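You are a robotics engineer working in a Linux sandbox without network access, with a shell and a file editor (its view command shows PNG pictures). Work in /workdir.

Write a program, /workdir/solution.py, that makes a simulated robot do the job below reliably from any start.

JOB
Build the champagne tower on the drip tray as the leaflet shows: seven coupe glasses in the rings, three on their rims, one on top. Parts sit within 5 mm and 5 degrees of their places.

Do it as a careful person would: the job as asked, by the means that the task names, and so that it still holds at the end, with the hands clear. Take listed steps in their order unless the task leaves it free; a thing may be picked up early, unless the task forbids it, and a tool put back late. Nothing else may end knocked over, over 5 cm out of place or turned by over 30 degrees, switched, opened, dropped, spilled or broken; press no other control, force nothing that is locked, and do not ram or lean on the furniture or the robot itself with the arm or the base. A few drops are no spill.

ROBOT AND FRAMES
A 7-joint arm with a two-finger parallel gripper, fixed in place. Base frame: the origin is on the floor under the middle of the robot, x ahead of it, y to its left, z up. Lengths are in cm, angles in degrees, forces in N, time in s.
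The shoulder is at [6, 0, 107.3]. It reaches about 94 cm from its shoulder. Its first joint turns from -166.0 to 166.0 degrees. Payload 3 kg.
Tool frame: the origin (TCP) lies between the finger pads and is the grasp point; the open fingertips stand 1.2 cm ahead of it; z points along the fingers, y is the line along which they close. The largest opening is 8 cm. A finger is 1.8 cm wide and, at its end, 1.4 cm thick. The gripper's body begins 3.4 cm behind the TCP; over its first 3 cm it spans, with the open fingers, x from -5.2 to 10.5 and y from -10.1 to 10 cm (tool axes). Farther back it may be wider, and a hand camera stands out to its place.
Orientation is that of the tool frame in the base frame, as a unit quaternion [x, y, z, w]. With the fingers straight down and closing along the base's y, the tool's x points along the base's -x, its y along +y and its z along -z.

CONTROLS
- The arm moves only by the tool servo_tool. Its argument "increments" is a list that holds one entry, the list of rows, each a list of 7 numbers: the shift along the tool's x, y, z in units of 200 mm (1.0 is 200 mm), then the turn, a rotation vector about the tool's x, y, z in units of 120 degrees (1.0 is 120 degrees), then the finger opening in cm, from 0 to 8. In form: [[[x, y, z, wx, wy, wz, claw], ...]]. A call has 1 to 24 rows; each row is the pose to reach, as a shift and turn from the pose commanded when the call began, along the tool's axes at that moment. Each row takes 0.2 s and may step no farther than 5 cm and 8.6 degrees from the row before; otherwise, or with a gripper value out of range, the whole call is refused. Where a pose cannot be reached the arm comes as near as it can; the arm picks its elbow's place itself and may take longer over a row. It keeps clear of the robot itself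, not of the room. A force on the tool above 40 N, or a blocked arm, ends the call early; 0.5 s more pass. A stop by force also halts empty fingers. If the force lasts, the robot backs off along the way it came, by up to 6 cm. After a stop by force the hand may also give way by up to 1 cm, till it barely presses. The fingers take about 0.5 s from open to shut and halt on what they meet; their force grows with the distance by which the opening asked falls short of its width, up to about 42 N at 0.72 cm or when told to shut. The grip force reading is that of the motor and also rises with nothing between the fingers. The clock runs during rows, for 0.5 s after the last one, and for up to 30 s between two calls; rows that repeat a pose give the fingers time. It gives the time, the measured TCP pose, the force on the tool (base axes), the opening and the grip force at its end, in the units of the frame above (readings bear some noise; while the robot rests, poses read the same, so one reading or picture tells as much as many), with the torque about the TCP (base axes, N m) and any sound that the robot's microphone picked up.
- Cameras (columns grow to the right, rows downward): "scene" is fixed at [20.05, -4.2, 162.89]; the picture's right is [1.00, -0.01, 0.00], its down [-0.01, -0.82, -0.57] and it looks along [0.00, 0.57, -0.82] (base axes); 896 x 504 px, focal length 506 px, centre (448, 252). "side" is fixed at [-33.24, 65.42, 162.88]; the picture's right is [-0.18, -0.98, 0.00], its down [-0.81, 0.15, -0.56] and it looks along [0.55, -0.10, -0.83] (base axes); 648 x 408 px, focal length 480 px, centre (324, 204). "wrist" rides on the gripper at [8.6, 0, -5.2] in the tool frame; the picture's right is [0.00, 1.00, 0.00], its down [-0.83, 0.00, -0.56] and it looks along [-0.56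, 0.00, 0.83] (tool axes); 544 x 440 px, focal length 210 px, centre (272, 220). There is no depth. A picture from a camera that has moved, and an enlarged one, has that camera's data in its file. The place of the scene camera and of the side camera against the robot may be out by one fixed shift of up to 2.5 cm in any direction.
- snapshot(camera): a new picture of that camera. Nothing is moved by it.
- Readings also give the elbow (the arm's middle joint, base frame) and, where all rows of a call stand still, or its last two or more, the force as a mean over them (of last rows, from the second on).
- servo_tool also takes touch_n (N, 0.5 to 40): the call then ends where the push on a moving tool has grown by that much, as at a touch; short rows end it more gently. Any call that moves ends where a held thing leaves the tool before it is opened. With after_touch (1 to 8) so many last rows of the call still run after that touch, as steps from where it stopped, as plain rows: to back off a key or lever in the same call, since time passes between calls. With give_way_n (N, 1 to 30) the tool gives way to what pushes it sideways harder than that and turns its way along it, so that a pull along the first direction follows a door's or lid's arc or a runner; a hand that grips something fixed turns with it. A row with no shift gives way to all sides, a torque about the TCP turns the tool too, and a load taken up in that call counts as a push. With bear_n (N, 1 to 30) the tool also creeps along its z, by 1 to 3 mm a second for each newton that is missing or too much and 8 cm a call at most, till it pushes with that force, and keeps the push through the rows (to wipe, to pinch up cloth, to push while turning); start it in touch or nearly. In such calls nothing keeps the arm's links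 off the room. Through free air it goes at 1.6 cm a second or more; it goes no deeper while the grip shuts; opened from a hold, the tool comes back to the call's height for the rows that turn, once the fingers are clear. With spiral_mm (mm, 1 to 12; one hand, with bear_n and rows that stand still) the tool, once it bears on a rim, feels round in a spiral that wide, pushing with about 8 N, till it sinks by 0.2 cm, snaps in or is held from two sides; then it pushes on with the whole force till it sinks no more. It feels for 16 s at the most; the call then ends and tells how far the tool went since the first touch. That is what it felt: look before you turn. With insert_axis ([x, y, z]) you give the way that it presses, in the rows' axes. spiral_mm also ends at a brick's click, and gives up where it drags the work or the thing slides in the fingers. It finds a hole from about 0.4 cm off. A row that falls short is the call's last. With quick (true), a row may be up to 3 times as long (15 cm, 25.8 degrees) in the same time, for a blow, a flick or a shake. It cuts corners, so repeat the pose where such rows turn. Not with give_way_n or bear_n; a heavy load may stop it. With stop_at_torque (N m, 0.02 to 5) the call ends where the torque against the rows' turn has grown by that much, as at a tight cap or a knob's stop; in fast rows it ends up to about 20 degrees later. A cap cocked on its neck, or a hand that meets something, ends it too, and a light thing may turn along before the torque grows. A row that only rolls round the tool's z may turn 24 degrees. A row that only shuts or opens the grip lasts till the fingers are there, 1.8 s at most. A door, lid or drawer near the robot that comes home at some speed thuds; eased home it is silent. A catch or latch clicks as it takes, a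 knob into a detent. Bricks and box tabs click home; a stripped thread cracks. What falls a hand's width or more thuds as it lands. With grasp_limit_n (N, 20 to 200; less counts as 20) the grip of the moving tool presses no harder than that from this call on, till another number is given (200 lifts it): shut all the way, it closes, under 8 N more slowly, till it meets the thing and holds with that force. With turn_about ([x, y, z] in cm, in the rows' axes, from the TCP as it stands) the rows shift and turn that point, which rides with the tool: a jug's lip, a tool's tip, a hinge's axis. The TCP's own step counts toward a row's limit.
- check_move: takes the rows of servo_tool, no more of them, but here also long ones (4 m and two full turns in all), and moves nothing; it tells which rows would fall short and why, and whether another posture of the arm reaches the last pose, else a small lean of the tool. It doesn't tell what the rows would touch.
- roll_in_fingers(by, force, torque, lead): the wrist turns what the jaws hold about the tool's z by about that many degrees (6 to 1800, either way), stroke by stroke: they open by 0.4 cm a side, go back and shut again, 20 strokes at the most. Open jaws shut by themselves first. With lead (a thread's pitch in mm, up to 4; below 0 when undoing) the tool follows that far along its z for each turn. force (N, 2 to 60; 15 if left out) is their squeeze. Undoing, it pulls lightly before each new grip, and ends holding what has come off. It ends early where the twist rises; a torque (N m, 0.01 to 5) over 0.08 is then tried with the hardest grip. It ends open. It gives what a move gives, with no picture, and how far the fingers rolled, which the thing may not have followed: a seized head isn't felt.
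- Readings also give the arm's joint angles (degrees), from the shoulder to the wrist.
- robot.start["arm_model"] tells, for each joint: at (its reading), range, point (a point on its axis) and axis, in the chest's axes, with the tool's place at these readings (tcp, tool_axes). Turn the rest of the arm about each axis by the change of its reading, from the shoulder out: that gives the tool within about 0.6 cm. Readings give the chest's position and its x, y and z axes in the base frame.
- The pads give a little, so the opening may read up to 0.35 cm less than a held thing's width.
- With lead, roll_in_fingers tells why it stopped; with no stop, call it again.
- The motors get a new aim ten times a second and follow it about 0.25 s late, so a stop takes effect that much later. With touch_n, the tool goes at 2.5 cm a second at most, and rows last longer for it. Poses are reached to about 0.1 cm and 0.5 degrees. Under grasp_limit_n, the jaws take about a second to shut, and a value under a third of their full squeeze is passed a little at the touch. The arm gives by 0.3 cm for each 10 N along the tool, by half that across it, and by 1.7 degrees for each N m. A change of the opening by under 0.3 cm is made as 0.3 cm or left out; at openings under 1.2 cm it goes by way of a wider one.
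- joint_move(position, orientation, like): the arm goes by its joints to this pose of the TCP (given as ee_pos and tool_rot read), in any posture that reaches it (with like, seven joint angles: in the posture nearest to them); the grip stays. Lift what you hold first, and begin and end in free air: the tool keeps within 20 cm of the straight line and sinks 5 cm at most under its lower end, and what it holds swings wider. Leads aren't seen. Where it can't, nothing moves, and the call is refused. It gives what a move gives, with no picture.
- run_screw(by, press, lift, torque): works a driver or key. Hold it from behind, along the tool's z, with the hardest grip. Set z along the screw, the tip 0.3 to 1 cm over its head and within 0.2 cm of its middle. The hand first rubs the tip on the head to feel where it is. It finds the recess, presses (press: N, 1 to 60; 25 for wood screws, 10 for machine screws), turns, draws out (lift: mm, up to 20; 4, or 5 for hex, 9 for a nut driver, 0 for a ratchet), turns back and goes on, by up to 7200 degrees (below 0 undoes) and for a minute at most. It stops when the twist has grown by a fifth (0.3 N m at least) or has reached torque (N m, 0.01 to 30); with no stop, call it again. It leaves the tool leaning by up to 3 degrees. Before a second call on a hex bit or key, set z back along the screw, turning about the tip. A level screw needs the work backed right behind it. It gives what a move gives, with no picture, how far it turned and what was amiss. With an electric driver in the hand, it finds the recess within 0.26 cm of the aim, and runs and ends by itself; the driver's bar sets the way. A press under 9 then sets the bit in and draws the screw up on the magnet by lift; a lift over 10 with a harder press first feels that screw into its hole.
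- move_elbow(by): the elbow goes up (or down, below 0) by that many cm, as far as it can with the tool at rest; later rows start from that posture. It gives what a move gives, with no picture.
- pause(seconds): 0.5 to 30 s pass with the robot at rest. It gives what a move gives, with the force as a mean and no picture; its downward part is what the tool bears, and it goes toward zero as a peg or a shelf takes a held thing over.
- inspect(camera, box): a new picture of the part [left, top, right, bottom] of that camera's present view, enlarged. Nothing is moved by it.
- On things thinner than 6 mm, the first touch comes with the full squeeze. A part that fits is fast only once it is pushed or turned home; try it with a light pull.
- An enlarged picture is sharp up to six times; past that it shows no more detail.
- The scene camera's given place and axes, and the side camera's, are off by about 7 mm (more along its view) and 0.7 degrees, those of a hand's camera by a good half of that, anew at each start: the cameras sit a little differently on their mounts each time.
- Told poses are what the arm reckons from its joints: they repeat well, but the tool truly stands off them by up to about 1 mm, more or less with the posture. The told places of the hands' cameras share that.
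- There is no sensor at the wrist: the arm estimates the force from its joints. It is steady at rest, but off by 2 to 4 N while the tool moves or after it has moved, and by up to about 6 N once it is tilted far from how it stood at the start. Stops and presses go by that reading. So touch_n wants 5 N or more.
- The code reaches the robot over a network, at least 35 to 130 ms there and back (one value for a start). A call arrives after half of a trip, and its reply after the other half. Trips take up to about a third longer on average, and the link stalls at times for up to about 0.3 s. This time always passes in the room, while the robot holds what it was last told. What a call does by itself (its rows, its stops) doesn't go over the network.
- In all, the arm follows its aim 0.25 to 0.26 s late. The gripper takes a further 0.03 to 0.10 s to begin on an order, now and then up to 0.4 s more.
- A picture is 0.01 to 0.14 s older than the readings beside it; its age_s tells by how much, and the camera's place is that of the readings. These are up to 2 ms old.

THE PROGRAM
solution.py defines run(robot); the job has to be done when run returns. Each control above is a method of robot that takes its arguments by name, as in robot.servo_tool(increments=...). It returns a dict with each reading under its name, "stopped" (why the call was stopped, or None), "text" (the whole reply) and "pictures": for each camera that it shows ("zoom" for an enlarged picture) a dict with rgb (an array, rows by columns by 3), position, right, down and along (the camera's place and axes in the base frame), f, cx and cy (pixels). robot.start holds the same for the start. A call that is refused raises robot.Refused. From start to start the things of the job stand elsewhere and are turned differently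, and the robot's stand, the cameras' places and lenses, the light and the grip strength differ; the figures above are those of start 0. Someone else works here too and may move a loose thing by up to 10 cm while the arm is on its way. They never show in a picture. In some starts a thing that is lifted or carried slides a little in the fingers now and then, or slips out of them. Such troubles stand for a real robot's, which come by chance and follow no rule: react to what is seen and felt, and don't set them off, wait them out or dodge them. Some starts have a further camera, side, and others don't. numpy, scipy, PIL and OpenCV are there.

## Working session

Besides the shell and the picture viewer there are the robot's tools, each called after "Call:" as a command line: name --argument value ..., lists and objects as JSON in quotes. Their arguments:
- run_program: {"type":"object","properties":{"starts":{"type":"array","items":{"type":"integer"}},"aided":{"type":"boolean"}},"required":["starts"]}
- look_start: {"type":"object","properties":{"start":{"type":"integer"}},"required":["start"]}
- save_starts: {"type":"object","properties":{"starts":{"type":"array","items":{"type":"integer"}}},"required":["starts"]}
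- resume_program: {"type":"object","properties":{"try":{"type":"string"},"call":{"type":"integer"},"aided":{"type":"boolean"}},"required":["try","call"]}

Start 0 reads:
clock: 0.0
ee_pos: [-13.57, 46.55, 105.4]
tool_rot: [0.0, 1.0, 0.0, 0.0]
wrist_force: [0.0, 0.0, 0.0]
ft_torque: [0.0, 0.0, 0.0]
grip_width: 7.99
grasp_force: 0.1
joint angles: [82.0, -7.1, 30.0, 128.3, 4.2, 57.9, 109.7]
elbow: [2.29, 3.7, 139.5]
chest position: [0.02, 0.01, 107.3]
chest axes: [[1.0, 0.0, 0.0], [0.0, 1.0, 0.0], [0.0, 0.0, 1.0]]
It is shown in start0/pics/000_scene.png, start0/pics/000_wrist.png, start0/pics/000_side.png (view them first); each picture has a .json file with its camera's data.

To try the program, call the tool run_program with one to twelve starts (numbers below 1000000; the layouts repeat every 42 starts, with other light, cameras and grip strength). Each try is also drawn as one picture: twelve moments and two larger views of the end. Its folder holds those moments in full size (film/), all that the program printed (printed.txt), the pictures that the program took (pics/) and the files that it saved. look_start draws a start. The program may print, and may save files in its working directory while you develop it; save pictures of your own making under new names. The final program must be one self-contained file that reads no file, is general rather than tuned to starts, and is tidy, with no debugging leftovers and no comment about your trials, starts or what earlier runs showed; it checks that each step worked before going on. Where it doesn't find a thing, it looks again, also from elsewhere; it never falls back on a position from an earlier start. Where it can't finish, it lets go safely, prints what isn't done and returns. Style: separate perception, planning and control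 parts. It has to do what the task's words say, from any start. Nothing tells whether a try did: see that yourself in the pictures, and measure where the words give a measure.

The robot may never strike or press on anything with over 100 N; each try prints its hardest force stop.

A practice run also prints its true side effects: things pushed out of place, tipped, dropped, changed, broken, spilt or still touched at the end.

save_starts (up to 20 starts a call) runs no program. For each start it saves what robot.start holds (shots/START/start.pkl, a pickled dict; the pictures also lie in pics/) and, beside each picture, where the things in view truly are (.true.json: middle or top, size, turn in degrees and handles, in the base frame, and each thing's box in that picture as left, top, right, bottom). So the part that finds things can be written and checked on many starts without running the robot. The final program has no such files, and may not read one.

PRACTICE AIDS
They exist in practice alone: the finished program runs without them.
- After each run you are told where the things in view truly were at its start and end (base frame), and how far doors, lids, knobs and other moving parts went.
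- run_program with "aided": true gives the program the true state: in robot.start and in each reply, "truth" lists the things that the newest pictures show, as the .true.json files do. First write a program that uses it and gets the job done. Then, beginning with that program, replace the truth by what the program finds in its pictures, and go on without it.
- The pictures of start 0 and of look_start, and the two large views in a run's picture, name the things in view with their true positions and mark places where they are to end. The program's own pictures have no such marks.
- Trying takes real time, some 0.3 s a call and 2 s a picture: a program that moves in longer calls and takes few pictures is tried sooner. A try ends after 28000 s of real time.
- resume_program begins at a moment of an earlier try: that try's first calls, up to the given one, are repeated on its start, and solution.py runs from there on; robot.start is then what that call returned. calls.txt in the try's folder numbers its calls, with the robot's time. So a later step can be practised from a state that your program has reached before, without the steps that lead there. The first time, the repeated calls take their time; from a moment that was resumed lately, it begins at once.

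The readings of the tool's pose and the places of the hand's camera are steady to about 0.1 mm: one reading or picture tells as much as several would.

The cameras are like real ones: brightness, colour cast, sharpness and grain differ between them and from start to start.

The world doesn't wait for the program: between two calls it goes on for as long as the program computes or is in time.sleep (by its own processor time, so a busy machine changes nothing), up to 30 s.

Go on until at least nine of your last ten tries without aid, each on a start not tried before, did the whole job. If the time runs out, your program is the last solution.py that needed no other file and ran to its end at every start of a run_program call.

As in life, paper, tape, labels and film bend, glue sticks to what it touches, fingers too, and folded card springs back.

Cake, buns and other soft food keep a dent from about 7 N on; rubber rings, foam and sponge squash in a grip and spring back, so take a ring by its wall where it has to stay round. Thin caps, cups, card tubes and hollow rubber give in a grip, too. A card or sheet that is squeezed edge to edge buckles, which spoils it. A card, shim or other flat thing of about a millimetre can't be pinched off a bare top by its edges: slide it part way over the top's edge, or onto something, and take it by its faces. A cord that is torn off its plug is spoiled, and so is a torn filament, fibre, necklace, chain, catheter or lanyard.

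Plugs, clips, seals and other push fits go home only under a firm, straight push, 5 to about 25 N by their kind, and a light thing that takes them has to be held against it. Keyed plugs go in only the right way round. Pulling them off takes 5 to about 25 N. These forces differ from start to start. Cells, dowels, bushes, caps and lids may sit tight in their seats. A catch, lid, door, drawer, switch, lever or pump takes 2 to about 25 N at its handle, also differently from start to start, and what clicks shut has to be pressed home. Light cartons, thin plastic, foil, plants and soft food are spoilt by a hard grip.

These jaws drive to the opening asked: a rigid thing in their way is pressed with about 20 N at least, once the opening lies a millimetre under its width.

```bash
cd /workdir; ls -laR . | head -50; cat start0/pics/*.json; nproc; free -g; python3 -c "import cv2, scipy, numpy; print(cv2.__version__, scipy.__version__, numpy.__version__)"; python3 --version
```

```text
.:
total 16
drwxr-xr-x  4 agent agent 4096 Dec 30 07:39 .
drwxr-xr-x 22 root  root  4096 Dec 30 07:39 ..
drwxr-xr-x  2 agent agent 4096 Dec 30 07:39 pics
drwxr-xr-x  3 agent agent 4096 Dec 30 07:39 start0

./pics:
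total 8
drwxr-xr-x 2 agent agent 4096 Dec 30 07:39 .
drwxr-xr-x 4 agent agent 4096 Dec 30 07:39 ..

./start0:
total 12
drwxr-xr-x 3 agent agent 4096 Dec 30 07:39 .
drwxr-xr-x 4 agent agent 4096 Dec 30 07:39 ..
drwxr-xr-x 2 agent agent 4096 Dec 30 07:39 pics

./start0/pics:
total 1512
drwxr-xr-x 2 agent agent   4096 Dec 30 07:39 .
drwxr-xr-x 3 agent agent   4096 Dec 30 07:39 ..
-rw-r--r-- 1 agent agent    192 Jan  1  1970 000_scene.json
-rw-r--r-- 1 agent agent 625629 Jan  1  1970 000_scene.png
-rw-r--r-- 1 agent agent    198 Jan  1  1970 000_side.json
-rw-r--r-- 1 agent agent 474743 Jan  1  1970 000_side.png
-rw-r--r-- 1 agent agent    194 Jan  1  1970 000_wrist.json
-rw-r--r-- 1 agent agent 422438 Jan  1  1970 000_wrist.png
{"position": [20.05, -4.2, 162.89], "right": [1.0, -0.0074, 0.0], "down": [-0.0061, -0.8242, -0.5663], "along": [0.0042, 0.5662, -0.8242], "f": 506.4, "cx": 448.0, "cy": 252.0, "age_s": 0.042}{"position": [-33.24, 65.42, 162.88], "right": [-0.1792, -0.9838, 0.0], "down": [-0.8143, 0.1483, -0.5612], "along": [0.5521, -0.1006, -0.8277], "f": 480.4, "cx": 324.0, "cy": 204.0, "age_s": 0.044}{"position": [-22.23, 46.51, 110.64], "right": [-0.0014, 1.0, -0.0017], "down": [0.8271, 0.0021, 0.562], "along": [0.562, -0.0006, -0.8271], "f": 210.4, "cx": 272.0, "cy": 220.0, "age_s": 0.049}2
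               total        used        free      shared  buff/cache   available
Mem:               3           0           3           0           0           3
Swap:              0           0           0
4.12.0 1.16.1 2.3.5
Python 3.13.15
```

View /workdir/start0/pics/000_scene.png

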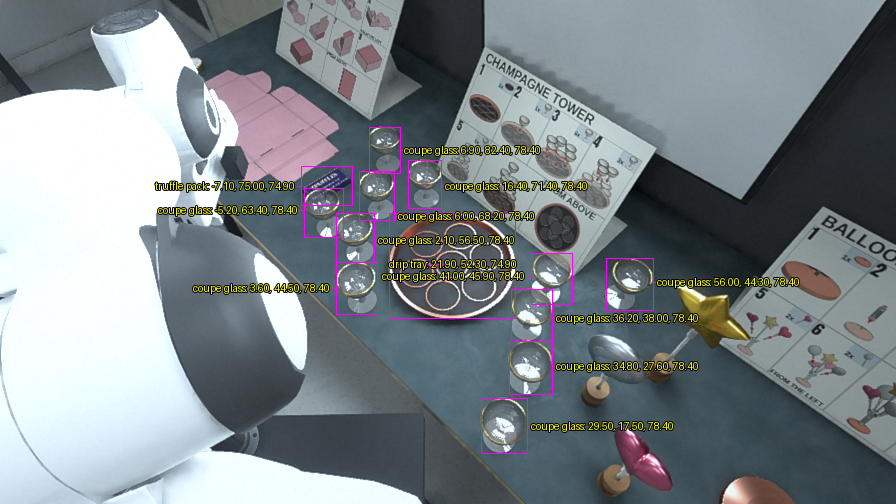

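View /workdir/start0/pics/000_wrist.png

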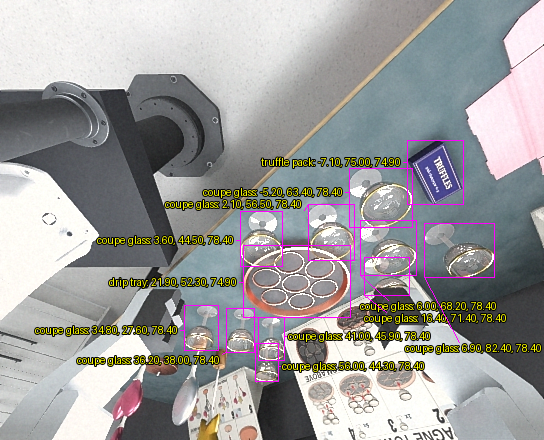

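View /workdir/start0/pics/000_side.png

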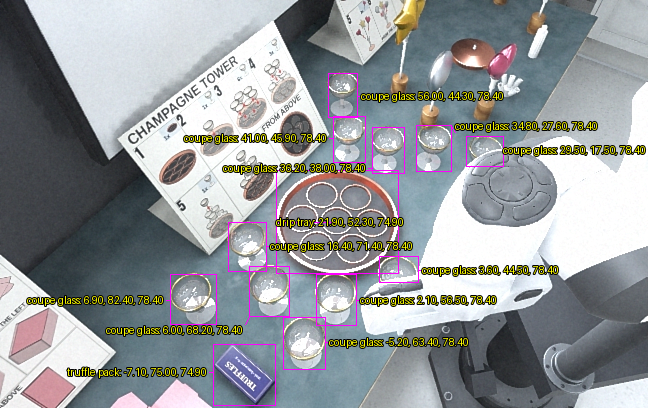

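Call:
save_starts --starts '[0,1,2,3,4,5,6,7,8,9,10,11,12,13,14,15,16,17,18,19]'

```text
shots/0: start.pkl, pics/000_scene.true.json, pics/000_wrist.true.json, pics/000_side.true.json
shots/1: start.pkl, pics/000_scene.true.json, pics/000_wrist.true.json, pics/000_side.true.json
shots/2: start.pkl, pics/000_scene.true.json, pics/000_wrist.true.json, pics/000_side.true.json
shots/3: start.pkl, pics/000_scene.true.json, pics/000_wrist.true.json, pics/000_side.true.json
shots/4: start.pkl, pics/000_scene.true.json, pics/000_wrist.true.json, pics/000_side.true.json
shots/5: start.pkl, pics/000_scene.true.json, pics/000_wrist.true.json, pics/000_side.true.json
shots/6: start.pkl, pics/000_scene.true.json, pics/000_wrist.true.json, pics/000_side.true.json
shots/7: start.pkl, pics/000_scene.true.json, pics/000_wrist.true.json, pics/000_side.true.json
shots/8: start.pkl, pics/000_scene.true.json, pics/000_wrist.true.json, pics/000_side.true.json
shots/9: start.pkl, pics/000_scene.true.json, pics/000_wrist.true.json, pics/000_side.true.json
shots/10: start.pkl, pics/000_scene.true.json, pics/000_wrist.true.json, pics/000_side.true.json
shots/11: start.pkl, pics/000_scene.true.json, pics/000_wrist.true.json, pics/000_side.true.json
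shots/12: start.pkl, pics/000_scene.true.json, pics/000_wrist.true.json, pics/000_side.true.json
shots/13: start.pkl, pics/000_scene.true.json, pics/000_wrist.true.json, pics/000_side.true.json
shots/14: start.pkl, pics/000_scene.true.json, pics/000_wrist.true.json, pics/000_side.true.json
shots/15: start.pkl, pics/000_scene.true.json, pics/000_wrist.true.json, pics/000_side.true.json
shots/16: start.pkl, pics/000_scene.true.json, pics/000_wrist.true.json, pics/000_side.true.json
shots/17: start.pkl, pics/000_scene.true.json, pics/000_wrist.true.json, pics/000_side.true.json
shots/18: start.pkl, pics/000_scene.true.json, pics/000_wrist.true.json, pics/000_side.true.json
shots/19: start.pkl, pics/000_scene.true.json, pics/000_wrist.true.json, pics/000_side.true.json
```

Call:
look_start --start 1

```text
clock: 0.0
ee_pos: [39.36, 11.82, 103.68]
tool_rot: [-0.001, 1.0, 0.001, 0.001]
wrist_force: [0.0, 0.0, 0.0]
ft_torque: [0.0, 0.0, 0.0]
grip_width: 7.99
grasp_force: 0.0
joint angles: [24.2, -32.9, -4.6, 155.7, -2.9, 56.9, 21.8]
elbow: [-3.09, -4.82, 138.32]
chest position: [0.01, -0.01, 107.28]
chest axes: [[1.0, 0.0, 0.0], [0.0, 1.0, 0.0], [0.0, 0.0, 1.0]]
pictures: runs/002_start1/pics/000_scene.png, runs/002_start1/pics/000_wrist.png, runs/002_start1/pics/000_side.png
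```

```bash
cd /workdir; ls -R shots/0 runs; cat shots/0/pics/000_scene.true.json; echo; python3 -c "
import pickle
d=pickle.load(open('shots/0/start.pkl','rb'))
for k,v in d.items():
    if k=='pictures':
        for c,p in v.items(): print(c,{a:(b.shape if hasattr(b,'shape') and b.ndim>1 else b) for a,b in p.items()})
    else: print(k,':',v)
"
```

```text
runs:
002_start1

runs/002_start1:
pics

runs/002_start1/pics:
000_scene.json
000_scene.png
000_side.json
000_side.png
000_wrist.json
000_wrist.png

shots/0:
pics
start.pkl

shots/0/pics:
000_scene.json
000_scene.png
000_scene.true.json
000_side.json
000_side.png
000_side.true.json
000_wrist.json
000_wrist.png
000_wrist.true.json
{"time_s": 0.0, "things": [{"name": "drip tray", "centre": [21.9, 52.3, 74.9], "size": [25.8, 25.8, 1.9], "yaw": -45.0, "tilt": 0, "foot_top_z": [74.0, 75.9], "box": [389, 213, 515, 318]}, {"name": "coupe glass", "centre": [6.0, 68.2, 78.4], "size": [7.3, 7.3, 8.8], "yaw": -36.0, "tilt": 0, "foot_top_z": [74.0, 82.8], "box": [359, 171, 394, 220]}, {"name": "coupe glass", "centre": [36.2, 38.0, 78.4], "size": [7.3, 7.3, 8.8], "yaw": -45.0, "tilt": 0, "foot_top_z": [74.0, 82.8], "box": [511, 289, 552, 341]}, {"name": "coupe glass", "centre": [2.1, 56.5, 78.4], "size": [7.3, 7.3, 8.8], "yaw": -45.0, "tilt": 0, "foot_top_z": [74.0, 82.8], "box": [336, 213, 374, 262]}, {"name": "coupe glass", "centre": [29.5, 17.5, 78.4], "size": [7.3, 7.3, 8.8], "yaw": 14.0, "tilt": 0, "foot_top_z": [74.0, 82.8], "box": [481, 398, 527, 453]}, {"name": "coupe glass", "centre": [16.4, 71.4, 78.4], "size": [7.3, 7.3, 8.8], "yaw": -45.0, "tilt": 0, "foot_top_z": [74.0, 82.8], "box": [408, 160, 441, 208]}, {"name": "coupe glass", "centre": [41.0, 45.9, 78.4], "size": [7.3, 7.3, 8.8], "yaw": -42.0, "tilt": 0, "foot_top_z":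 [74.0, 82.8], "box": [531, 253, 572, 304]}, {"name": "coupe glass", "centre": [-5.2, 63.4, 78.4], "size": [7.3, 7.3, 8.8], "yaw": -10.0, "tilt": 0, "foot_top_z": [74.0, 82.8], "box": [304, 188, 343, 237]}, {"name": "coupe glass", "centre": [34.8, 27.6, 78.4], "size": [7.3, 7.3, 8.8], "yaw": -46.0, "tilt": 0, "foot_top_z": [74.0, 82.8], "box": [509, 341, 552, 394]}, {"name": "coupe glass", "centre": [6.9, 82.4, 78.4], "size": [7.3, 7.3, 8.8], "yaw": 14.0, "tilt": 0, "foot_top_z": [74.0, 82.8], "box": [369, 127, 400, 173]}, {"name": "coupe glass", "centre": [56.0, 44.3, 78.4], "size": [7.3, 7.3, 8.8], "yaw": -53.0, "tilt": 0, "foot_top_z": [74.0, 82.8], "box": [606, 258, 653, 310]}, {"name": "coupe glass", "centre": [3.6, 44.5, 78.4], "size": [7.3, 7.3, 8.8], "yaw": 41.0, "tilt": 0, "foot_top_z": [74.0, 82.8], "box": [336, 262, 377, 314]}, {"name": "truffle pack", "centre": [-7.1, 75.0, 74.9], "size": [10.5, 5.0, 1.9], "yaw": 41.0, "tilt": 0, "foot_top_z": [74.0, 75.9], "box": [301, 166, 352, 205]}]}
stopped : None
text : clock: 0.0
ee_pos: [-13.57, 46.55, 105.4]
tool_rot: [0.0, 1.0, 0.0, 0.0]
wrist_force: [0.0, 0.0, 0.0]
ft_torque: [0.0, 0.0, 0.0]
grip_width: 7.99
grasp_force: 0.1
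joint angles: [82.0, -7.1, 30.0, 128.3, 4.2, 57.9, 109.7]
elbow: [2.29, 3.7, 139.5]
chest position: [0.02, 0.01, 107.3]
chest axes: [[1.0, 0.0, 0.0], [0.0, 1.0, 0.0], [0.0, 0.0, 1.0]]
clock : 0.0
ee_pos : [-13.57, 46.55, 105.4]
tool_rot : [0.0, 1.0, 0.0, 0.0]
wrist_force : [0.0, 0.0, 0.0]
ft_torque : [0.0, 0.0, 0.0]
grip_width : 7.99
grasp_force : 0.1
joint angles : [82.0, -7.1, 30.0, 128.3, 4.2, 57.9, 109.7]
elbow : [2.29, 3.7, 139.5]
chest position : [0.02, 0.01, 107.3]
chest axes : [[1.0, 0.0, 0.0], [0.0, 1.0, 0.0], [0.0, 0.0, 1.0]]
scene {'position': array([ 20.05,  -4.2 , 162.89]), 'right': array([ 1.    , -0.0074,  0.    ]), 'down': array([-0.0061, -0.8242, -0.5663]), 'along': array([ 0.0042,  0.5662, -0.8242]), 'f': 506.4, 'cx': 448.0, 'cy': 252.0, 'age_s': 0.042, 'rgb': (504, 896, 3)}
wrist {'position': array([-22.23,  46.51, 110.64]), 'right': array([-0.0014,  1.    , -0.0017]), 'down': array([0.8271, 0.0021, 0.562 ]), 'along': array([ 5.620e-01, -6.000e-04, -8.271e-01]), 'f': 210.4, 'cx': 272.0, 'cy': 220.0, 'age_s': 0.049, 'rgb': (440, 544, 3)}
side {'position': array([-33.24,  65.42, 162.88]), 'right': array([-0.1792, -0.9838,  0.    ]), 'down': array([-0.8143,  0.1483, -0.5612]), 'along': array([ 0.5521, -0.1006, -0.8277]), 'f': 480.4, 'cx': 324.0, 'cy': 204.0, 'age_s': 0.044, 'rgb': (408, 648, 3)}
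arm_model : {'at': [82.04, -7.1, 30.04, 128.31, 4.18, 57.92, 109.66], 'range': [[-164.0, 164.0], [-99.0, 99.0], [-164.0, 164.0], [6.0, 174.0], [-164.0, 164.0], [-33.0, 179.0], [-209.0, 119.0]], 'point': [[6.0, 0.0, 0.0], [6.0, 0.0, 0.0], [5.46, -3.87, 31.36], [2.35, 3.72, 32.24], [-10.64, 38.27, 18.81], [-10.64, 38.27, 18.81], [-13.6, 46.55, 8.11]], 'axis': [[0.0, 0.0, 1.0], [-0.9904, 0.1384, 0.0], [-0.0171, -0.1224, 0.9923], [-0.9261, -0.3722, -0.0619], [-0.2851, 0.7978, -0.5312], [-0.9417, -0.3366, -0.0001], [0.0002, -0.0002, -1.0]], 'slides': [False, False, False, False, False, False, False], 'tcp': [-13.59, 46.55, -1.89], 'tool_axes': [[-1.0, -0.0001, -0.0002], [-0.0001, 1.0, -0.0002], [0.0002, -0.0002, -1.0]]}
```

View /workdir/runs/002_start1/pics/000_scene.png

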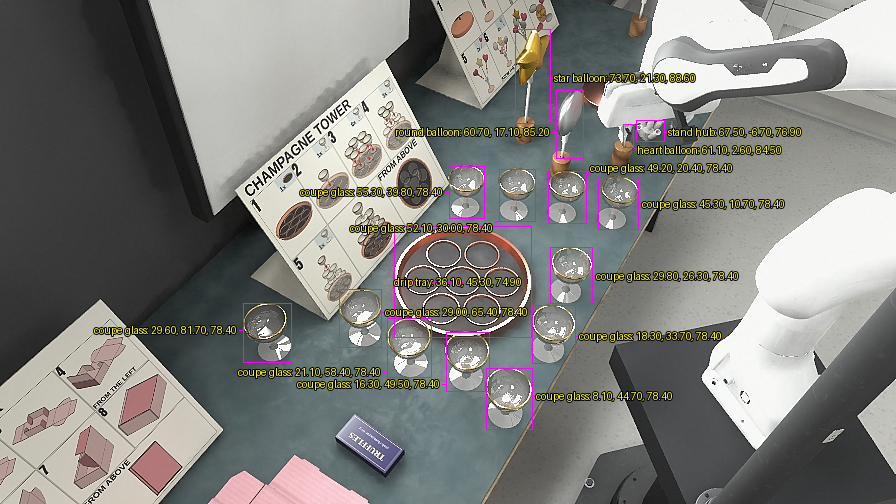

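View /workdir/runs/002_start1/pics/000_wrist.png

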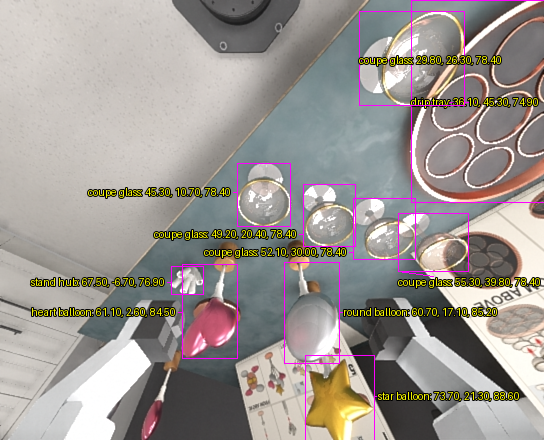

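View /workdir/runs/002_start1/pics/000_side.png

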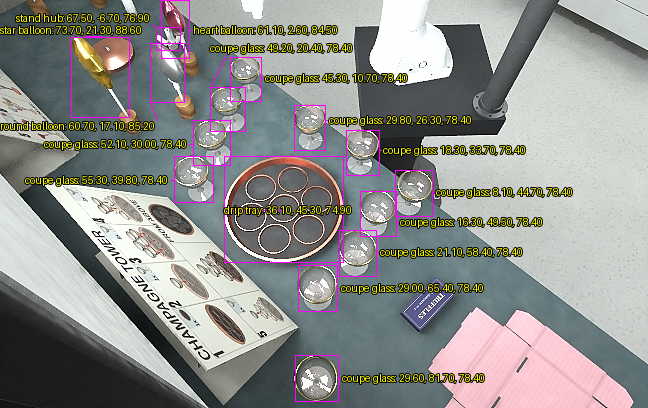

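Call:
save_starts --starts '[20,21,22,23,24,25,26,27,28,29,30,31,32,33,34,35,36,37,38,39]'

```text
shots/20: start.pkl, pics/000_scene.true.json, pics/000_wrist.true.json, pics/000_side.true.json
shots/21: start.pkl, pics/000_scene.true.json, pics/000_wrist.true.json, pics/000_side.true.json
shots/22: start.pkl, pics/000_scene.true.json, pics/000_wrist.true.json, pics/000_side.true.json
shots/23: start.pkl, pics/000_scene.true.json, pics/000_wrist.true.json, pics/000_side.true.json
shots/24: start.pkl, pics/000_scene.true.json, pics/000_wrist.true.json, pics/000_side.true.json
shots/25: start.pkl, pics/000_scene.true.json, pics/000_wrist.true.json, pics/000_side.true.json
shots/26: start.pkl, pics/000_scene.true.json, pics/000_wrist.true.json, pics/000_side.true.json
shots/27: start.pkl, pics/000_scene.true.json, pics/000_wrist.true.json, pics/000_side.true.json
shots/28: start.pkl, pics/000_scene.true.json, pics/000_wrist.true.json, pics/000_side.true.json
shots/29: start.pkl, pics/000_scene.true.json, pics/000_wrist.true.json, pics/000_side.true.json
shots/30: start.pkl, pics/000_scene.true.json, pics/000_wrist.true.json, pics/000_side.true.json
shots/31: start.pkl, pics/000_scene.true.json, pics/000_wrist.true.json, pics/000_side.true.json
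shots/32: start.pkl, pics/000_scene.true.json, pics/000_wrist.true.json, pics/000_side.true.json
shots/33: start.pkl, pics/000_scene.true.json, pics/000_wrist.true.json, pics/000_side.true.json
shots/34: start.pkl, pics/000_scene.true.json, pics/000_wrist.true.json, pics/000_side.true.json
shots/35: start.pkl, pics/000_scene.true.json, pics/000_wrist.true.json, pics/000_side.true.json
shots/36: start.pkl, pics/000_scene.true.json, pics/000_wrist.true.json, pics/000_side.true.json
shots/37: start.pkl, pics/000_scene.true.json, pics/000_wrist.true.json, pics/000_side.true.json
shots/38: start.pkl, pics/000_scene.true.json, pics/000_wrist.true.json, pics/000_side.true.json
shots/39: start.pkl, pics/000_scene.true.json, pics/000_wrist.true.json, pics/000_side.true.json
```

```bash
cd /workdir; cat > survey.py <<'E'
import pickle, json, glob, numpy as np, os
for s in sorted(int(x) for x in os.listdir('shots')):
    d=pickle.load(open(f'shots/{s}/start.pkl','rb'))
    things={}
    for f in glob.glob(f'shots/{s}/pics/*.true.json'):
        for t in json.load(open(f))['things']:
            things[(t['name'],tuple(t['centre']))]=t
    tray=[t for t in things.values() if t['name']=='drip tray'][0]
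    g=[t for t in things.values() if t['name']=='coupe glass']
    P=np.array([t['centre'][:2] for t in g])
    D=np.linalg.norm(P[:,None]-P[None],axis=2)+np.eye(len(P))*99
    r=np.linalg.norm(P-[6,0],axis=1)
    dt=np.linalg.norm(P-tray['centre'][:2],axis=1)
    print(s,list(d['pictures']),'tray',tray['centre'],tray['size'],tray['yaw'],'n',len(g),g[0]['size'],g[0]['foot_top_z'],'mind %.1f r %.0f-%.0f dt %.1f-%.1f'%(D.min(),r.min(),r.max(),dt.min(),dt.max()),'ee',d['ee_pos'],'chest',d['chest position'] if 'chest position' in d else '', 'f',[p['f'] for p in d['pictures'].values()])
E
python3 survey.py
```

```text
0 ['scene', 'wrist', 'side'] tray [21.9, 52.3, 74.9] [25.8, 25.8, 1.9] -45.0 n 11 [7.3, 7.3, 8.8] [74.0, 82.8] mind 9.2 r 29-82 dt 19.9-35.6 ee [-13.57, 46.55, 105.4] chest [0.02, 0.01, 107.3] f [506.4, 210.4, 480.4]
1 ['scene', 'wrist', 'side'] tray [36.1, 45.3, 74.9] [25.8, 25.8, 1.9] -45.0 n 11 [7.3, 7.3, 8.8] [74.0, 82.8] mind 9.5 r 35-85 dt 19.9-37.0 ee [39.36, 11.82, 103.68] chest [0.01, -0.01, 107.28] f [692.4, 210.4, 434.9]
2 ['scene', 'wrist', 'side'] tray [36.1, 38.2, 74.9] [25.8, 25.8, 1.9] -45.0 n 11 [7.3, 7.3, 8.8] [74.0, 82.8] mind 10.4 r 30-74 dt 18.8-38.6 ee [10.83, 40.97, 98.54] chest [-0.01, -0.0, 107.3] f [692.4, 210.4, 483.0]
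3 ['scene', 'wrist', 'side'] tray [47.5, 11.5, 74.9] [25.8, 25.8, 1.9] -90.0 n 11 [7.3, 7.3, 8.8] [74.0, 82.8] mind 9.7 r 21-73 dt 18.9-36.6 ee [45.41, 16.87, 101.83] chest [0.0, 0.0, 107.3] f [692.4, 210.4, 560.5]
4 ['scene', 'wrist', 'side'] tray [60.8, 20.5, 74.9] [25.8, 25.8, 1.9] -45.0 n 11 [7.3, 7.3, 8.8] [74.0, 82.8] mind 10.0 r 34-85 dt 18.6-34.9 ee [37.14, 15.86, 106.25] chest [0.01, -0.01, 107.32] f [595.3, 210.4, 510.1]
5 ['scene', 'wrist', 'side'] tray [39.6, 41.7, 74.9] [25.8, 25.8, 1.9] -45.0 n 11 [7.3, 7.3, 8.8] [74.0, 82.8] mind 10.0 r 34-78 dt 18.8-38.8 ee [33.88, 44.56, 108.33] chest [-0.0, -0.01, 107.3] f [542.3, 210.4, 560.5]
6 ['scene', 'wrist', 'side'] tray [47.5, 16.5, 74.9] [25.8, 25.8, 1.9] -90.0 n 11 [7.3, 7.3, 8.8] [74.0, 82.8] mind 10.9 r 24-76 dt 18.3-37.7 ee [52.04, 11.06, 100.66] chest [0.01, -0.0, 107.3] f [692.4, 210.4, 560.5]
7 ['scene', 'wrist', 'side'] tray [32.5, 55.9, 74.9] [25.8, 25.8, 1.9] -45.0 n 11 [7.3, 7.3, 8.8] [74.0, 82.8] mind 9.3 r 42-85 dt 19.3-40.0 ee [-11.61, 48.25, 106.6] chest [0.0, 0.0, 107.29] f [692.4, 210.4, 442.1]
8 ['scene', 'wrist', 'side'] tray [61.3, 30.1, 74.9] [25.8, 25.8, 1.9] -49.0 n 11 [7.3, 7.3, 8.8] [74.0, 82.8] mind 11.4 r 41-82 dt 19.1-37.4 ee [43.81, 20.83, 108.17] chest [-0.02, -0.01, 107.28] f [692.4, 210.4, 526.5]
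9 ['scene', 'wrist', 'side'] tray [21.9, 52.3, 74.9] [25.8, 25.8, 1.9] -45.0 n 11 [7.3, 7.3, 8.8] [74.0, 82.8] mind 10.5 r 31-86 dt 19.6-35.9 ee [36.3, 32.16, 101.59] chest [-0.0, -0.01, 107.31] f [692.4, 210.4, 468.9]
10 ['scene', 'wrist', 'side'] tray [29.0, 45.3, 74.9] [25.8, 25.8, 1.9] -45.0 n 11 [7.3, 7.3, 8.8] [74.0, 82.8] mind 10.2 r 30-75 dt 19.7-36.7 ee [40.65, 26.5, 99.23] chest [0.02, 0.0, 107.31] f [692.4, 210.4, 560.5]
11 ['scene', 'wrist', 'side'] tray [32.5, 41.7, 74.9] [25.8, 25.8, 1.9] -45.0 n 11 [7.3, 7.3, 8.8] [74.0, 82.8] mind 9.2 r 29-80 dt 19.4-37.7 ee [42.61, 15.02, 97.78] chest [0.01, 0.01, 107.3] f [612.3, 210.4, 560.5]
12 ['scene', 'wrist', 'side'] tray [32.5, 41.7, 74.9] [25.8, 25.8, 1.9] -45.0 n 11 [7.3, 7.3, 8.8] [74.0, 82.8] mind 9.8 r 29-75 dt 19.4-34.3 ee [25.96, 38.47, 102.73] chest [-0.02, -0.01, 107.3] f [692.4, 210.4, 560.5]
13 ['scene', 'wrist', 'side'] tray [32.5, 48.8, 74.9] [25.8, 25.8, 1.9] -45.0 n 11 [7.3, 7.3, 8.8] [74.0, 82.8] mind 10.8 r 35-82 dt 19.5-36.6 ee [39.28, 17.64, 102.36] chest [0.02, 0.01, 107.28] f [633.4, 210.4, 560.5]
14 ['scene', 'wrist', 'side'] tray [41.6, 41.5, 74.9] [25.8, 25.8, 1.9] -46.0 n 11 [7.3, 7.3, 8.8] [74.0, 82.8] mind 10.2 r 34-83 dt 18.8-39.9 ee [37.47, 41.64, 100.88] chest [0.01, 0.01, 107.28] f [692.4, 210.4, 547.5]
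15 ['scene', 'wrist', 'side'] tray [57.5, 21.5, 74.9] [25.8, 25.8, 1.9] -90.0 n 11 [7.3, 7.3, 8.8] [74.0, 82.8] mind 10.4 r 38-89 dt 20.1-40.0 ee [48.02, 7.06, 100.48] chest [0.0, 0.02, 107.29] f [692.4, 210.4, 560.5]
16 ['scene', 'wrist', 'side'] tray [48.5, 12.7, 74.9] [25.8, 25.8, 1.9] -95.0 n 11 [7.3, 7.3, 8.8] [74.0, 82.8] mind 10.8 r 27-69 dt 19.4-38.3 ee [26.29, 41.02, 98.62] chest [0.01, -0.01, 107.3] f [692.4, 210.4, 560.5]
17 ['scene', 'wrist', 'side'] tray [32.5, 48.8, 74.9] [25.8, 25.8, 1.9] -45.0 n 11 [7.3, 7.3, 8.8] [74.0, 82.8] mind 10.0 r 35-83 dt 19.8-35.6 ee [6.53, 43.08, 104.47] chest [-0.0, 0.01, 107.31] f [692.4, 210.4, 560.5]
18 ['scene', 'wrist', 'side'] tray [36.1, 52.3, 74.9] [25.8, 25.8, 1.9] -45.0 n 11 [7.3, 7.3, 8.8] [74.0, 82.8] mind 9.9 r 39-86 dt 18.9-34.7 ee [36.97, 31.45, 104.37] chest [-0.0, -0.01, 107.29] f [601.9, 210.4, 560.5]
19 ['scene', 'wrist', 'side'] tray [52.5, 11.5, 74.9] [25.8, 25.8, 1.9] -90.0 n 11 [7.3, 7.3, 8.8] [74.0, 82.8] mind 11.8 r 30-75 dt 19.7-35.8 ee [45.94, 19.45, 102.52] chest [-0.02, 0.01, 107.31] f [455.6, 210.4, 560.5]
20 ['scene', 'wrist', 'side'] tray [57.5, 16.5, 74.9] [25.8, 25.8, 1.9] -90.0 n 11 [7.3, 7.3, 8.8] [74.0, 82.8] mind 9.1 r 32-81 dt 19.8-33.0 ee [46.58, -2.18, 105.13] chest [-0.0, -0.01, 107.28] f [692.4, 210.4, 560.5]
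21 ['scene', 'wrist', 'side'] tray [32.5, 41.7, 74.9] [25.8, 25.8, 1.9] -45.0 n 11 [7.3, 7.3, 8.8] [74.0, 82.8] mind 9.5 r 29-74 dt 19.2-35.9 ee [3.44, 55.78, 104.88] chest [-0.01, -0.0, 107.29] f [692.4, 210.4, 560.5]
22 ['scene', 'wrist', 'side'] tray [36.1, 52.3, 74.9] [25.8, 25.8, 1.9] -45.0 n 11 [7.3, 7.3, 8.8] [74.0, 82.8] mind 10.1 r 40-86 dt 20.1-34.5 ee [5.9, 38.77, 103.65] chest [0.01, 0.01, 107.31] f [692.4, 210.4, 479.5]
23 ['scene', 'wrist', 'side'] tray [47.5, 16.5, 74.9] [25.8, 25.8, 1.9] -90.0 n 11 [7.3, 7.3, 8.8] [74.0, 82.8] mind 11.6 r 23-74 dt 18.6-38.4 ee [38.39, 15.34, 106.85] chest [-0.0, 0.0, 107.31] f [570.7, 210.4, 501.1]
24 ['scene', 'wrist', 'side'] tray [21.9, 52.3, 74.9] [25.8, 25.8, 1.9] -45.0 n 11 [7.3, 7.3, 8.8] [74.0, 82.8] mind 10.6 r 30-85 dt 18.7-36.7 ee [28.14, 47.77, 105.36] chest [-0.01, 0.02, 107.31] f [583.3, 210.4, 560.5]
25 ['scene', 'wrist', 'side'] tray [52.5, 16.5, 74.9] [25.8, 25.8, 1.9] -90.0 n 11 [7.3, 7.3, 8.8] [74.0, 82.8] mind 9.4 r 28-74 dt 19.4-32.4 ee [44.36, 1.12, 101.13] chest [0.01, -0.01, 107.29] f [535.1, 210.4, 560.5]
26 ['scene', 'wrist', 'side'] tray [48.8, -32.5, 74.9] [25.8, 25.8, 1.9] -135.0 n 11 [7.3, 7.3, 8.8] [74.0, 82.8] mind 9.7 r 34-73 dt 19.8-36.9 ee [42.09, -13.92, 106.82] chest [-0.01, 0.0, 107.3] f [490.5, 210.4, 560.5]
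27 ['scene', 'wrist', 'side'] tray [52.3, -29.0, 74.9] [25.8, 25.8, 1.9] -135.0 n 11 [7.3, 7.3, 8.8] [74.0, 82.8] mind 9.1 r 35-89 dt 18.8-41.8 ee [47.68, -0.69, 103.71] chest [-0.0, -0.01, 107.29] f [687.6, 210.4, 560.5]
28 ['scene', 'wrist', 'side'] tray [21.9, 52.3, 74.9] [25.8, 25.8, 1.9] -45.0 n 11 [7.3, 7.3, 8.8] [74.0, 82.8] mind 8.7 r 33-84 dt 18.4-35.9 ee [-8.66, 38.79, 97.99] chest [0.0, -0.02, 107.28] f [489.6, 210.4, 544.8]
29 ['scene', 'wrist', 'side'] tray [32.5, 55.9, 74.9] [25.8, 25.8, 1.9] -45.0 n 11 [7.3, 7.3, 8.8] [74.0, 82.8] mind 9.4 r 39-86 dt 19.0-35.0 ee [26.86, 43.56, 103.05] chest [-0.01, -0.01, 107.32] f [692.4, 210.4, 560.5]
30 ['scene', 'wrist', 'side'] tray [39.6, 48.8, 74.9] [25.8, 25.8, 1.9] -45.0 n 11 [7.3, 7.3, 8.8] [74.0, 82.8] mind 10.1 r 40-81 dt 19.4-37.8 ee [51.66, 21.58, 97.39] chest [-0.0, -0.0, 107.3] f [619.9, 210.4, 560.5]
31 ['scene', 'wrist', 'side'] tray [39.6, 41.7, 74.9] [25.8, 25.8, 1.9] -45.0 n 11 [7.3, 7.3, 8.8] [74.0, 82.8] mind 9.7 r 37-81 dt 19.1-36.7 ee [46.68, 13.19, 98.77] chest [-0.01, -0.01, 107.28] f [558.1, 210.4, 560.5]
32 ['scene', 'wrist', 'side'] tray [47.5, 11.5, 74.9] [25.8, 25.8, 1.9] -90.0 n 11 [7.3, 7.3, 8.8] [74.0, 82.8] mind 9.6 r 21-73 dt 19.7-37.3 ee [40.39, -10.17, 101.31] chest [-0.0, 0.01, 107.31] f [622.5, 210.4, 560.5]
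33 ['scene', 'wrist', 'side'] tray [21.9, 52.3, 74.9] [25.8, 25.8, 1.9] -45.0 n 11 [7.3, 7.3, 8.8] [74.0, 82.8] mind 10.3 r 33-86 dt 19.2-36.2 ee [43.34, 21.76, 101.2] chest [-0.0, 0.01, 107.3] f [692.4, 210.4, 560.5]
34 ['scene', 'wrist', 'side'] tray [32.5, 55.9, 74.9] [25.8, 25.8, 1.9] -45.0 n 11 [7.3, 7.3, 8.8] [74.0, 82.8] mind 11.7 r 44-84 dt 19.3-37.6 ee [-2.98, 40.9, 105.85] chest [0.0, 0.01, 107.31] f [514.3, 210.4, 560.5]
35 ['scene', 'wrist', 'side'] tray [60.8, 27.6, 74.9] [25.8, 25.8, 1.9] -45.0 n 11 [7.3, 7.3, 8.8] [74.0, 82.8] mind 10.5 r 43-84 dt 19.3-37.0 ee [52.63, 6.15, 106.99] chest [0.0, 0.0, 107.31] f [599.7, 210.4, 560.5]
36 ['scene', 'wrist', 'side'] tray [36.1, 45.3, 74.9] [25.8, 25.8, 1.9] -45.0 n 11 [7.3, 7.3, 8.8] [74.0, 82.8] mind 9.3 r 32-81 dt 19.0-37.7 ee [39.33, 39.79, 98.34] chest [0.01, -0.0, 107.29] f [692.4, 210.4, 560.5]
37 ['scene', 'wrist', 'side'] tray [47.5, 6.5, 74.9] [25.8, 25.8, 1.9] -90.0 n 11 [7.3, 7.3, 8.8] [74.0, 82.8] mind 9.8 r 25-64 dt 20.2-34.5 ee [26.97, 36.8, 100.66] chest [-0.0, -0.0, 107.29] f [590.9, 210.4, 560.5]
38 ['scene', 'wrist', 'side'] tray [62.5, 16.5, 74.9] [25.8, 25.8, 1.9] -90.0 n 11 [7.3, 7.3, 8.8] [74.0, 82.8] mind 11.3 r 39-87 dt 20.2-36.0 ee [36.8, 42.22, 106.81] chest [0.01, -0.01, 107.3] f [547.6, 210.4, 560.5]
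39 ['scene', 'wrist', 'side'] tray [32.5, 41.7, 74.9] [25.8, 25.8, 1.9] -45.0 n 11 [7.3, 7.3, 8.8] [74.0, 82.8] mind 9.7 r 30-72 dt 20.0-36.7 ee [19.96, 48.84, 104.28] chest [0.0, 0.0, 107.3] f [692.4, 210.4, 560.5]
```

```bash
cd /workdir; cat > mont.py <<'E'
import sys, cv2, numpy as np
def montage(files,out,cols,w=None):
    ims=[cv2.imread(f) if isinstance(f,str) else f for f in files]
    if w: ims=[cv2.resize(i,(w,int(i.shape[0]*w/i.shape[1])),interpolation=cv2.INTER_AREA if w<i.shape[1] else cv2.INTER_CUBIC) for i in ims]
    H=max(i.shape[0] for i in ims); W=max(i.shape[1] for i in ims)
    rows=(len(ims)+cols-1)//cols
    M=np.zeros((rows*H,cols*W,3),np.uint8)
    for k,i in enumerate(ims): M[k//cols*H:k//cols*H+i.shape[0],k%cols*W:k%cols*W+i.shape[1]]=i
    cv2.imwrite(out,M)
if __name__=='__main__':
    montage(sys.argv[4:],sys.argv[1],int(sys.argv[2]),int(sys.argv[3]) or None)
E
mkdir -p v; python3 mont.py v/m1.png 3 660 $(for s in 2 3 4 5 8 15 16 19 26 27 28 38; do echo shots/$s/pics/000_scene.png; done); cat shots/1/pics/000_side.true.json | python3 -c "
import json,sys
for t in json.load(sys.stdin)['things']: print(t)"; cat shots/*/pics/*.true.json | grep -o '"name": "[^"]*"' | sort | uniq -c
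```

```text
{'name': 'drip tray', 'centre': [36.1, 45.3, 74.9], 'size': [25.8, 25.8, 1.9], 'yaw': -45.0, 'tilt': 0, 'foot_top_z': [74.0, 75.9], 'box': [224, 156, 343, 262]}
{'name': 'coupe glass', 'centre': [21.1, 58.4, 78.4], 'size': [7.3, 7.3, 8.8], 'yaw': 129.0, 'tilt': 0, 'foot_top_z': [74.0, 82.8], 'box': [339, 230, 376, 276]}
{'name': 'coupe glass', 'centre': [52.1, 30.0, 78.4], 'size': [7.3, 7.3, 8.8], 'yaw': -49.0, 'tilt': 0, 'foot_top_z': [74.0, 82.8], 'box': [193, 120, 230, 165]}
{'name': 'coupe glass', 'centre': [16.3, 49.5, 78.4], 'size': [7.3, 7.3, 8.8], 'yaw': -45.0, 'tilt': 0, 'foot_top_z': [74.0, 82.8], 'box': [360, 191, 396, 236]}
{'name': 'coupe glass', 'centre': [29.8, 26.3, 78.4], 'size': [7.3, 7.3, 8.8], 'yaw': -41.0, 'tilt': 0, 'foot_top_z': [74.0, 82.8], 'box': [294, 105, 325, 150]}
{'name': 'coupe glass', 'centre': [29.0, 65.4, 78.4], 'size': [7.3, 7.3, 8.8], 'yaw': -55.0, 'tilt': 0, 'foot_top_z': [74.0, 82.8], 'box': [298, 265, 337, 311]}
{'name': 'coupe glass', 'centre': [55.3, 39.8, 78.4], 'size': [7.3, 7.3, 8.8], 'yaw': -45.0, 'tilt': 0, 'foot_top_z': [74.0, 82.8], 'box': [174, 156, 213, 202]}
{'name': 'coupe glass', 'centre': [8.1, 44.7, 78.4], 'size': [7.3, 7.3, 8.8], 'yaw': 133.0, 'tilt': 0, 'foot_top_z': [74.0, 82.8], 'box': [395, 170, 432, 216]}
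{'name': 'coupe glass', 'centre': [49.2, 20.4, 78.4], 'size': [7.3, 7.3, 8.8], 'yaw': -45.0, 'tilt': 0, 'foot_top_z': [74.0, 82.8], 'box': [210, 87, 245, 131]}
{'name': 'coupe glass', 'centre': [29.6, 81.7, 78.4], 'size': [7.3, 7.3, 8.8], 'yaw': 58.0, 'tilt': 0, 'foot_top_z': [74.0, 82.8], 'box': [295, 355, 338, 401]}
{'name': 'coupe glass', 'centre': [45.3, 10.7, 78.4], 'size': [7.3, 7.3, 8.8], 'yaw': -146.0, 'tilt': 0, 'foot_top_z': [74.0, 82.8], 'box': [230, 57, 261, 101]}
{'name': 'coupe glass', 'centre': [18.3, 33.7, 78.4], 'size': [7.3, 7.3, 8.8], 'yaw': -133.0, 'tilt': 0, 'foot_top_z': [74.0, 82.8], 'box': [346, 130, 379, 175]}
{'name': 'round balloon', 'centre': [60.7, 17.1, 85.2], 'size': [9.6, 3.8, 21.2], 'yaw': -43.0, 'tilt': 1, 'foot_top_z': [74.5, 95.9], 'box': [150, 43, 184, 102]}
{'name': 'heart balloon', 'centre': [61.1, 2.6, 84.5], 'size': [9.8, 3.8, 19.9], 'yaw': -57.0, 'tilt': 1, 'foot_top_z': [74.5, 94.5], 'box': [161, 0, 189, 58]}
{'name': 'star balloon', 'centre': [73.7, 21.3, 88.6], 'size': [11.9, 3.8, 27.9], 'yaw': -50.0, 'tilt': 1, 'foot_top_z': [74.6, 102.5], 'box': [71, 37, 129, 117]}
{'name': 'stand hub', 'centre': [67.5, -6.7, 76.9], 'size': [5.5, 5.5, 5.8], 'yaw': -35.0, 'tilt': 0, 'foot_top_z': [74.0, 79.8], 'box': [156, 27, 180, 50]}
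   1320 "name": "coupe glass"
    120 "name": "drip tray"
     51 "name": "heart balloon"
     15 "name": "pink favor box inner wall"
     15 "name": "pink favor box left front ear"
     12 "name": "pink favor box wall top"
     66 "name": "round balloon"
     18 "name": "stand hub"
     48 "name": "star balloon"
     51 "name": "tower leaflet"
     48 "name": "truffle pack"
```

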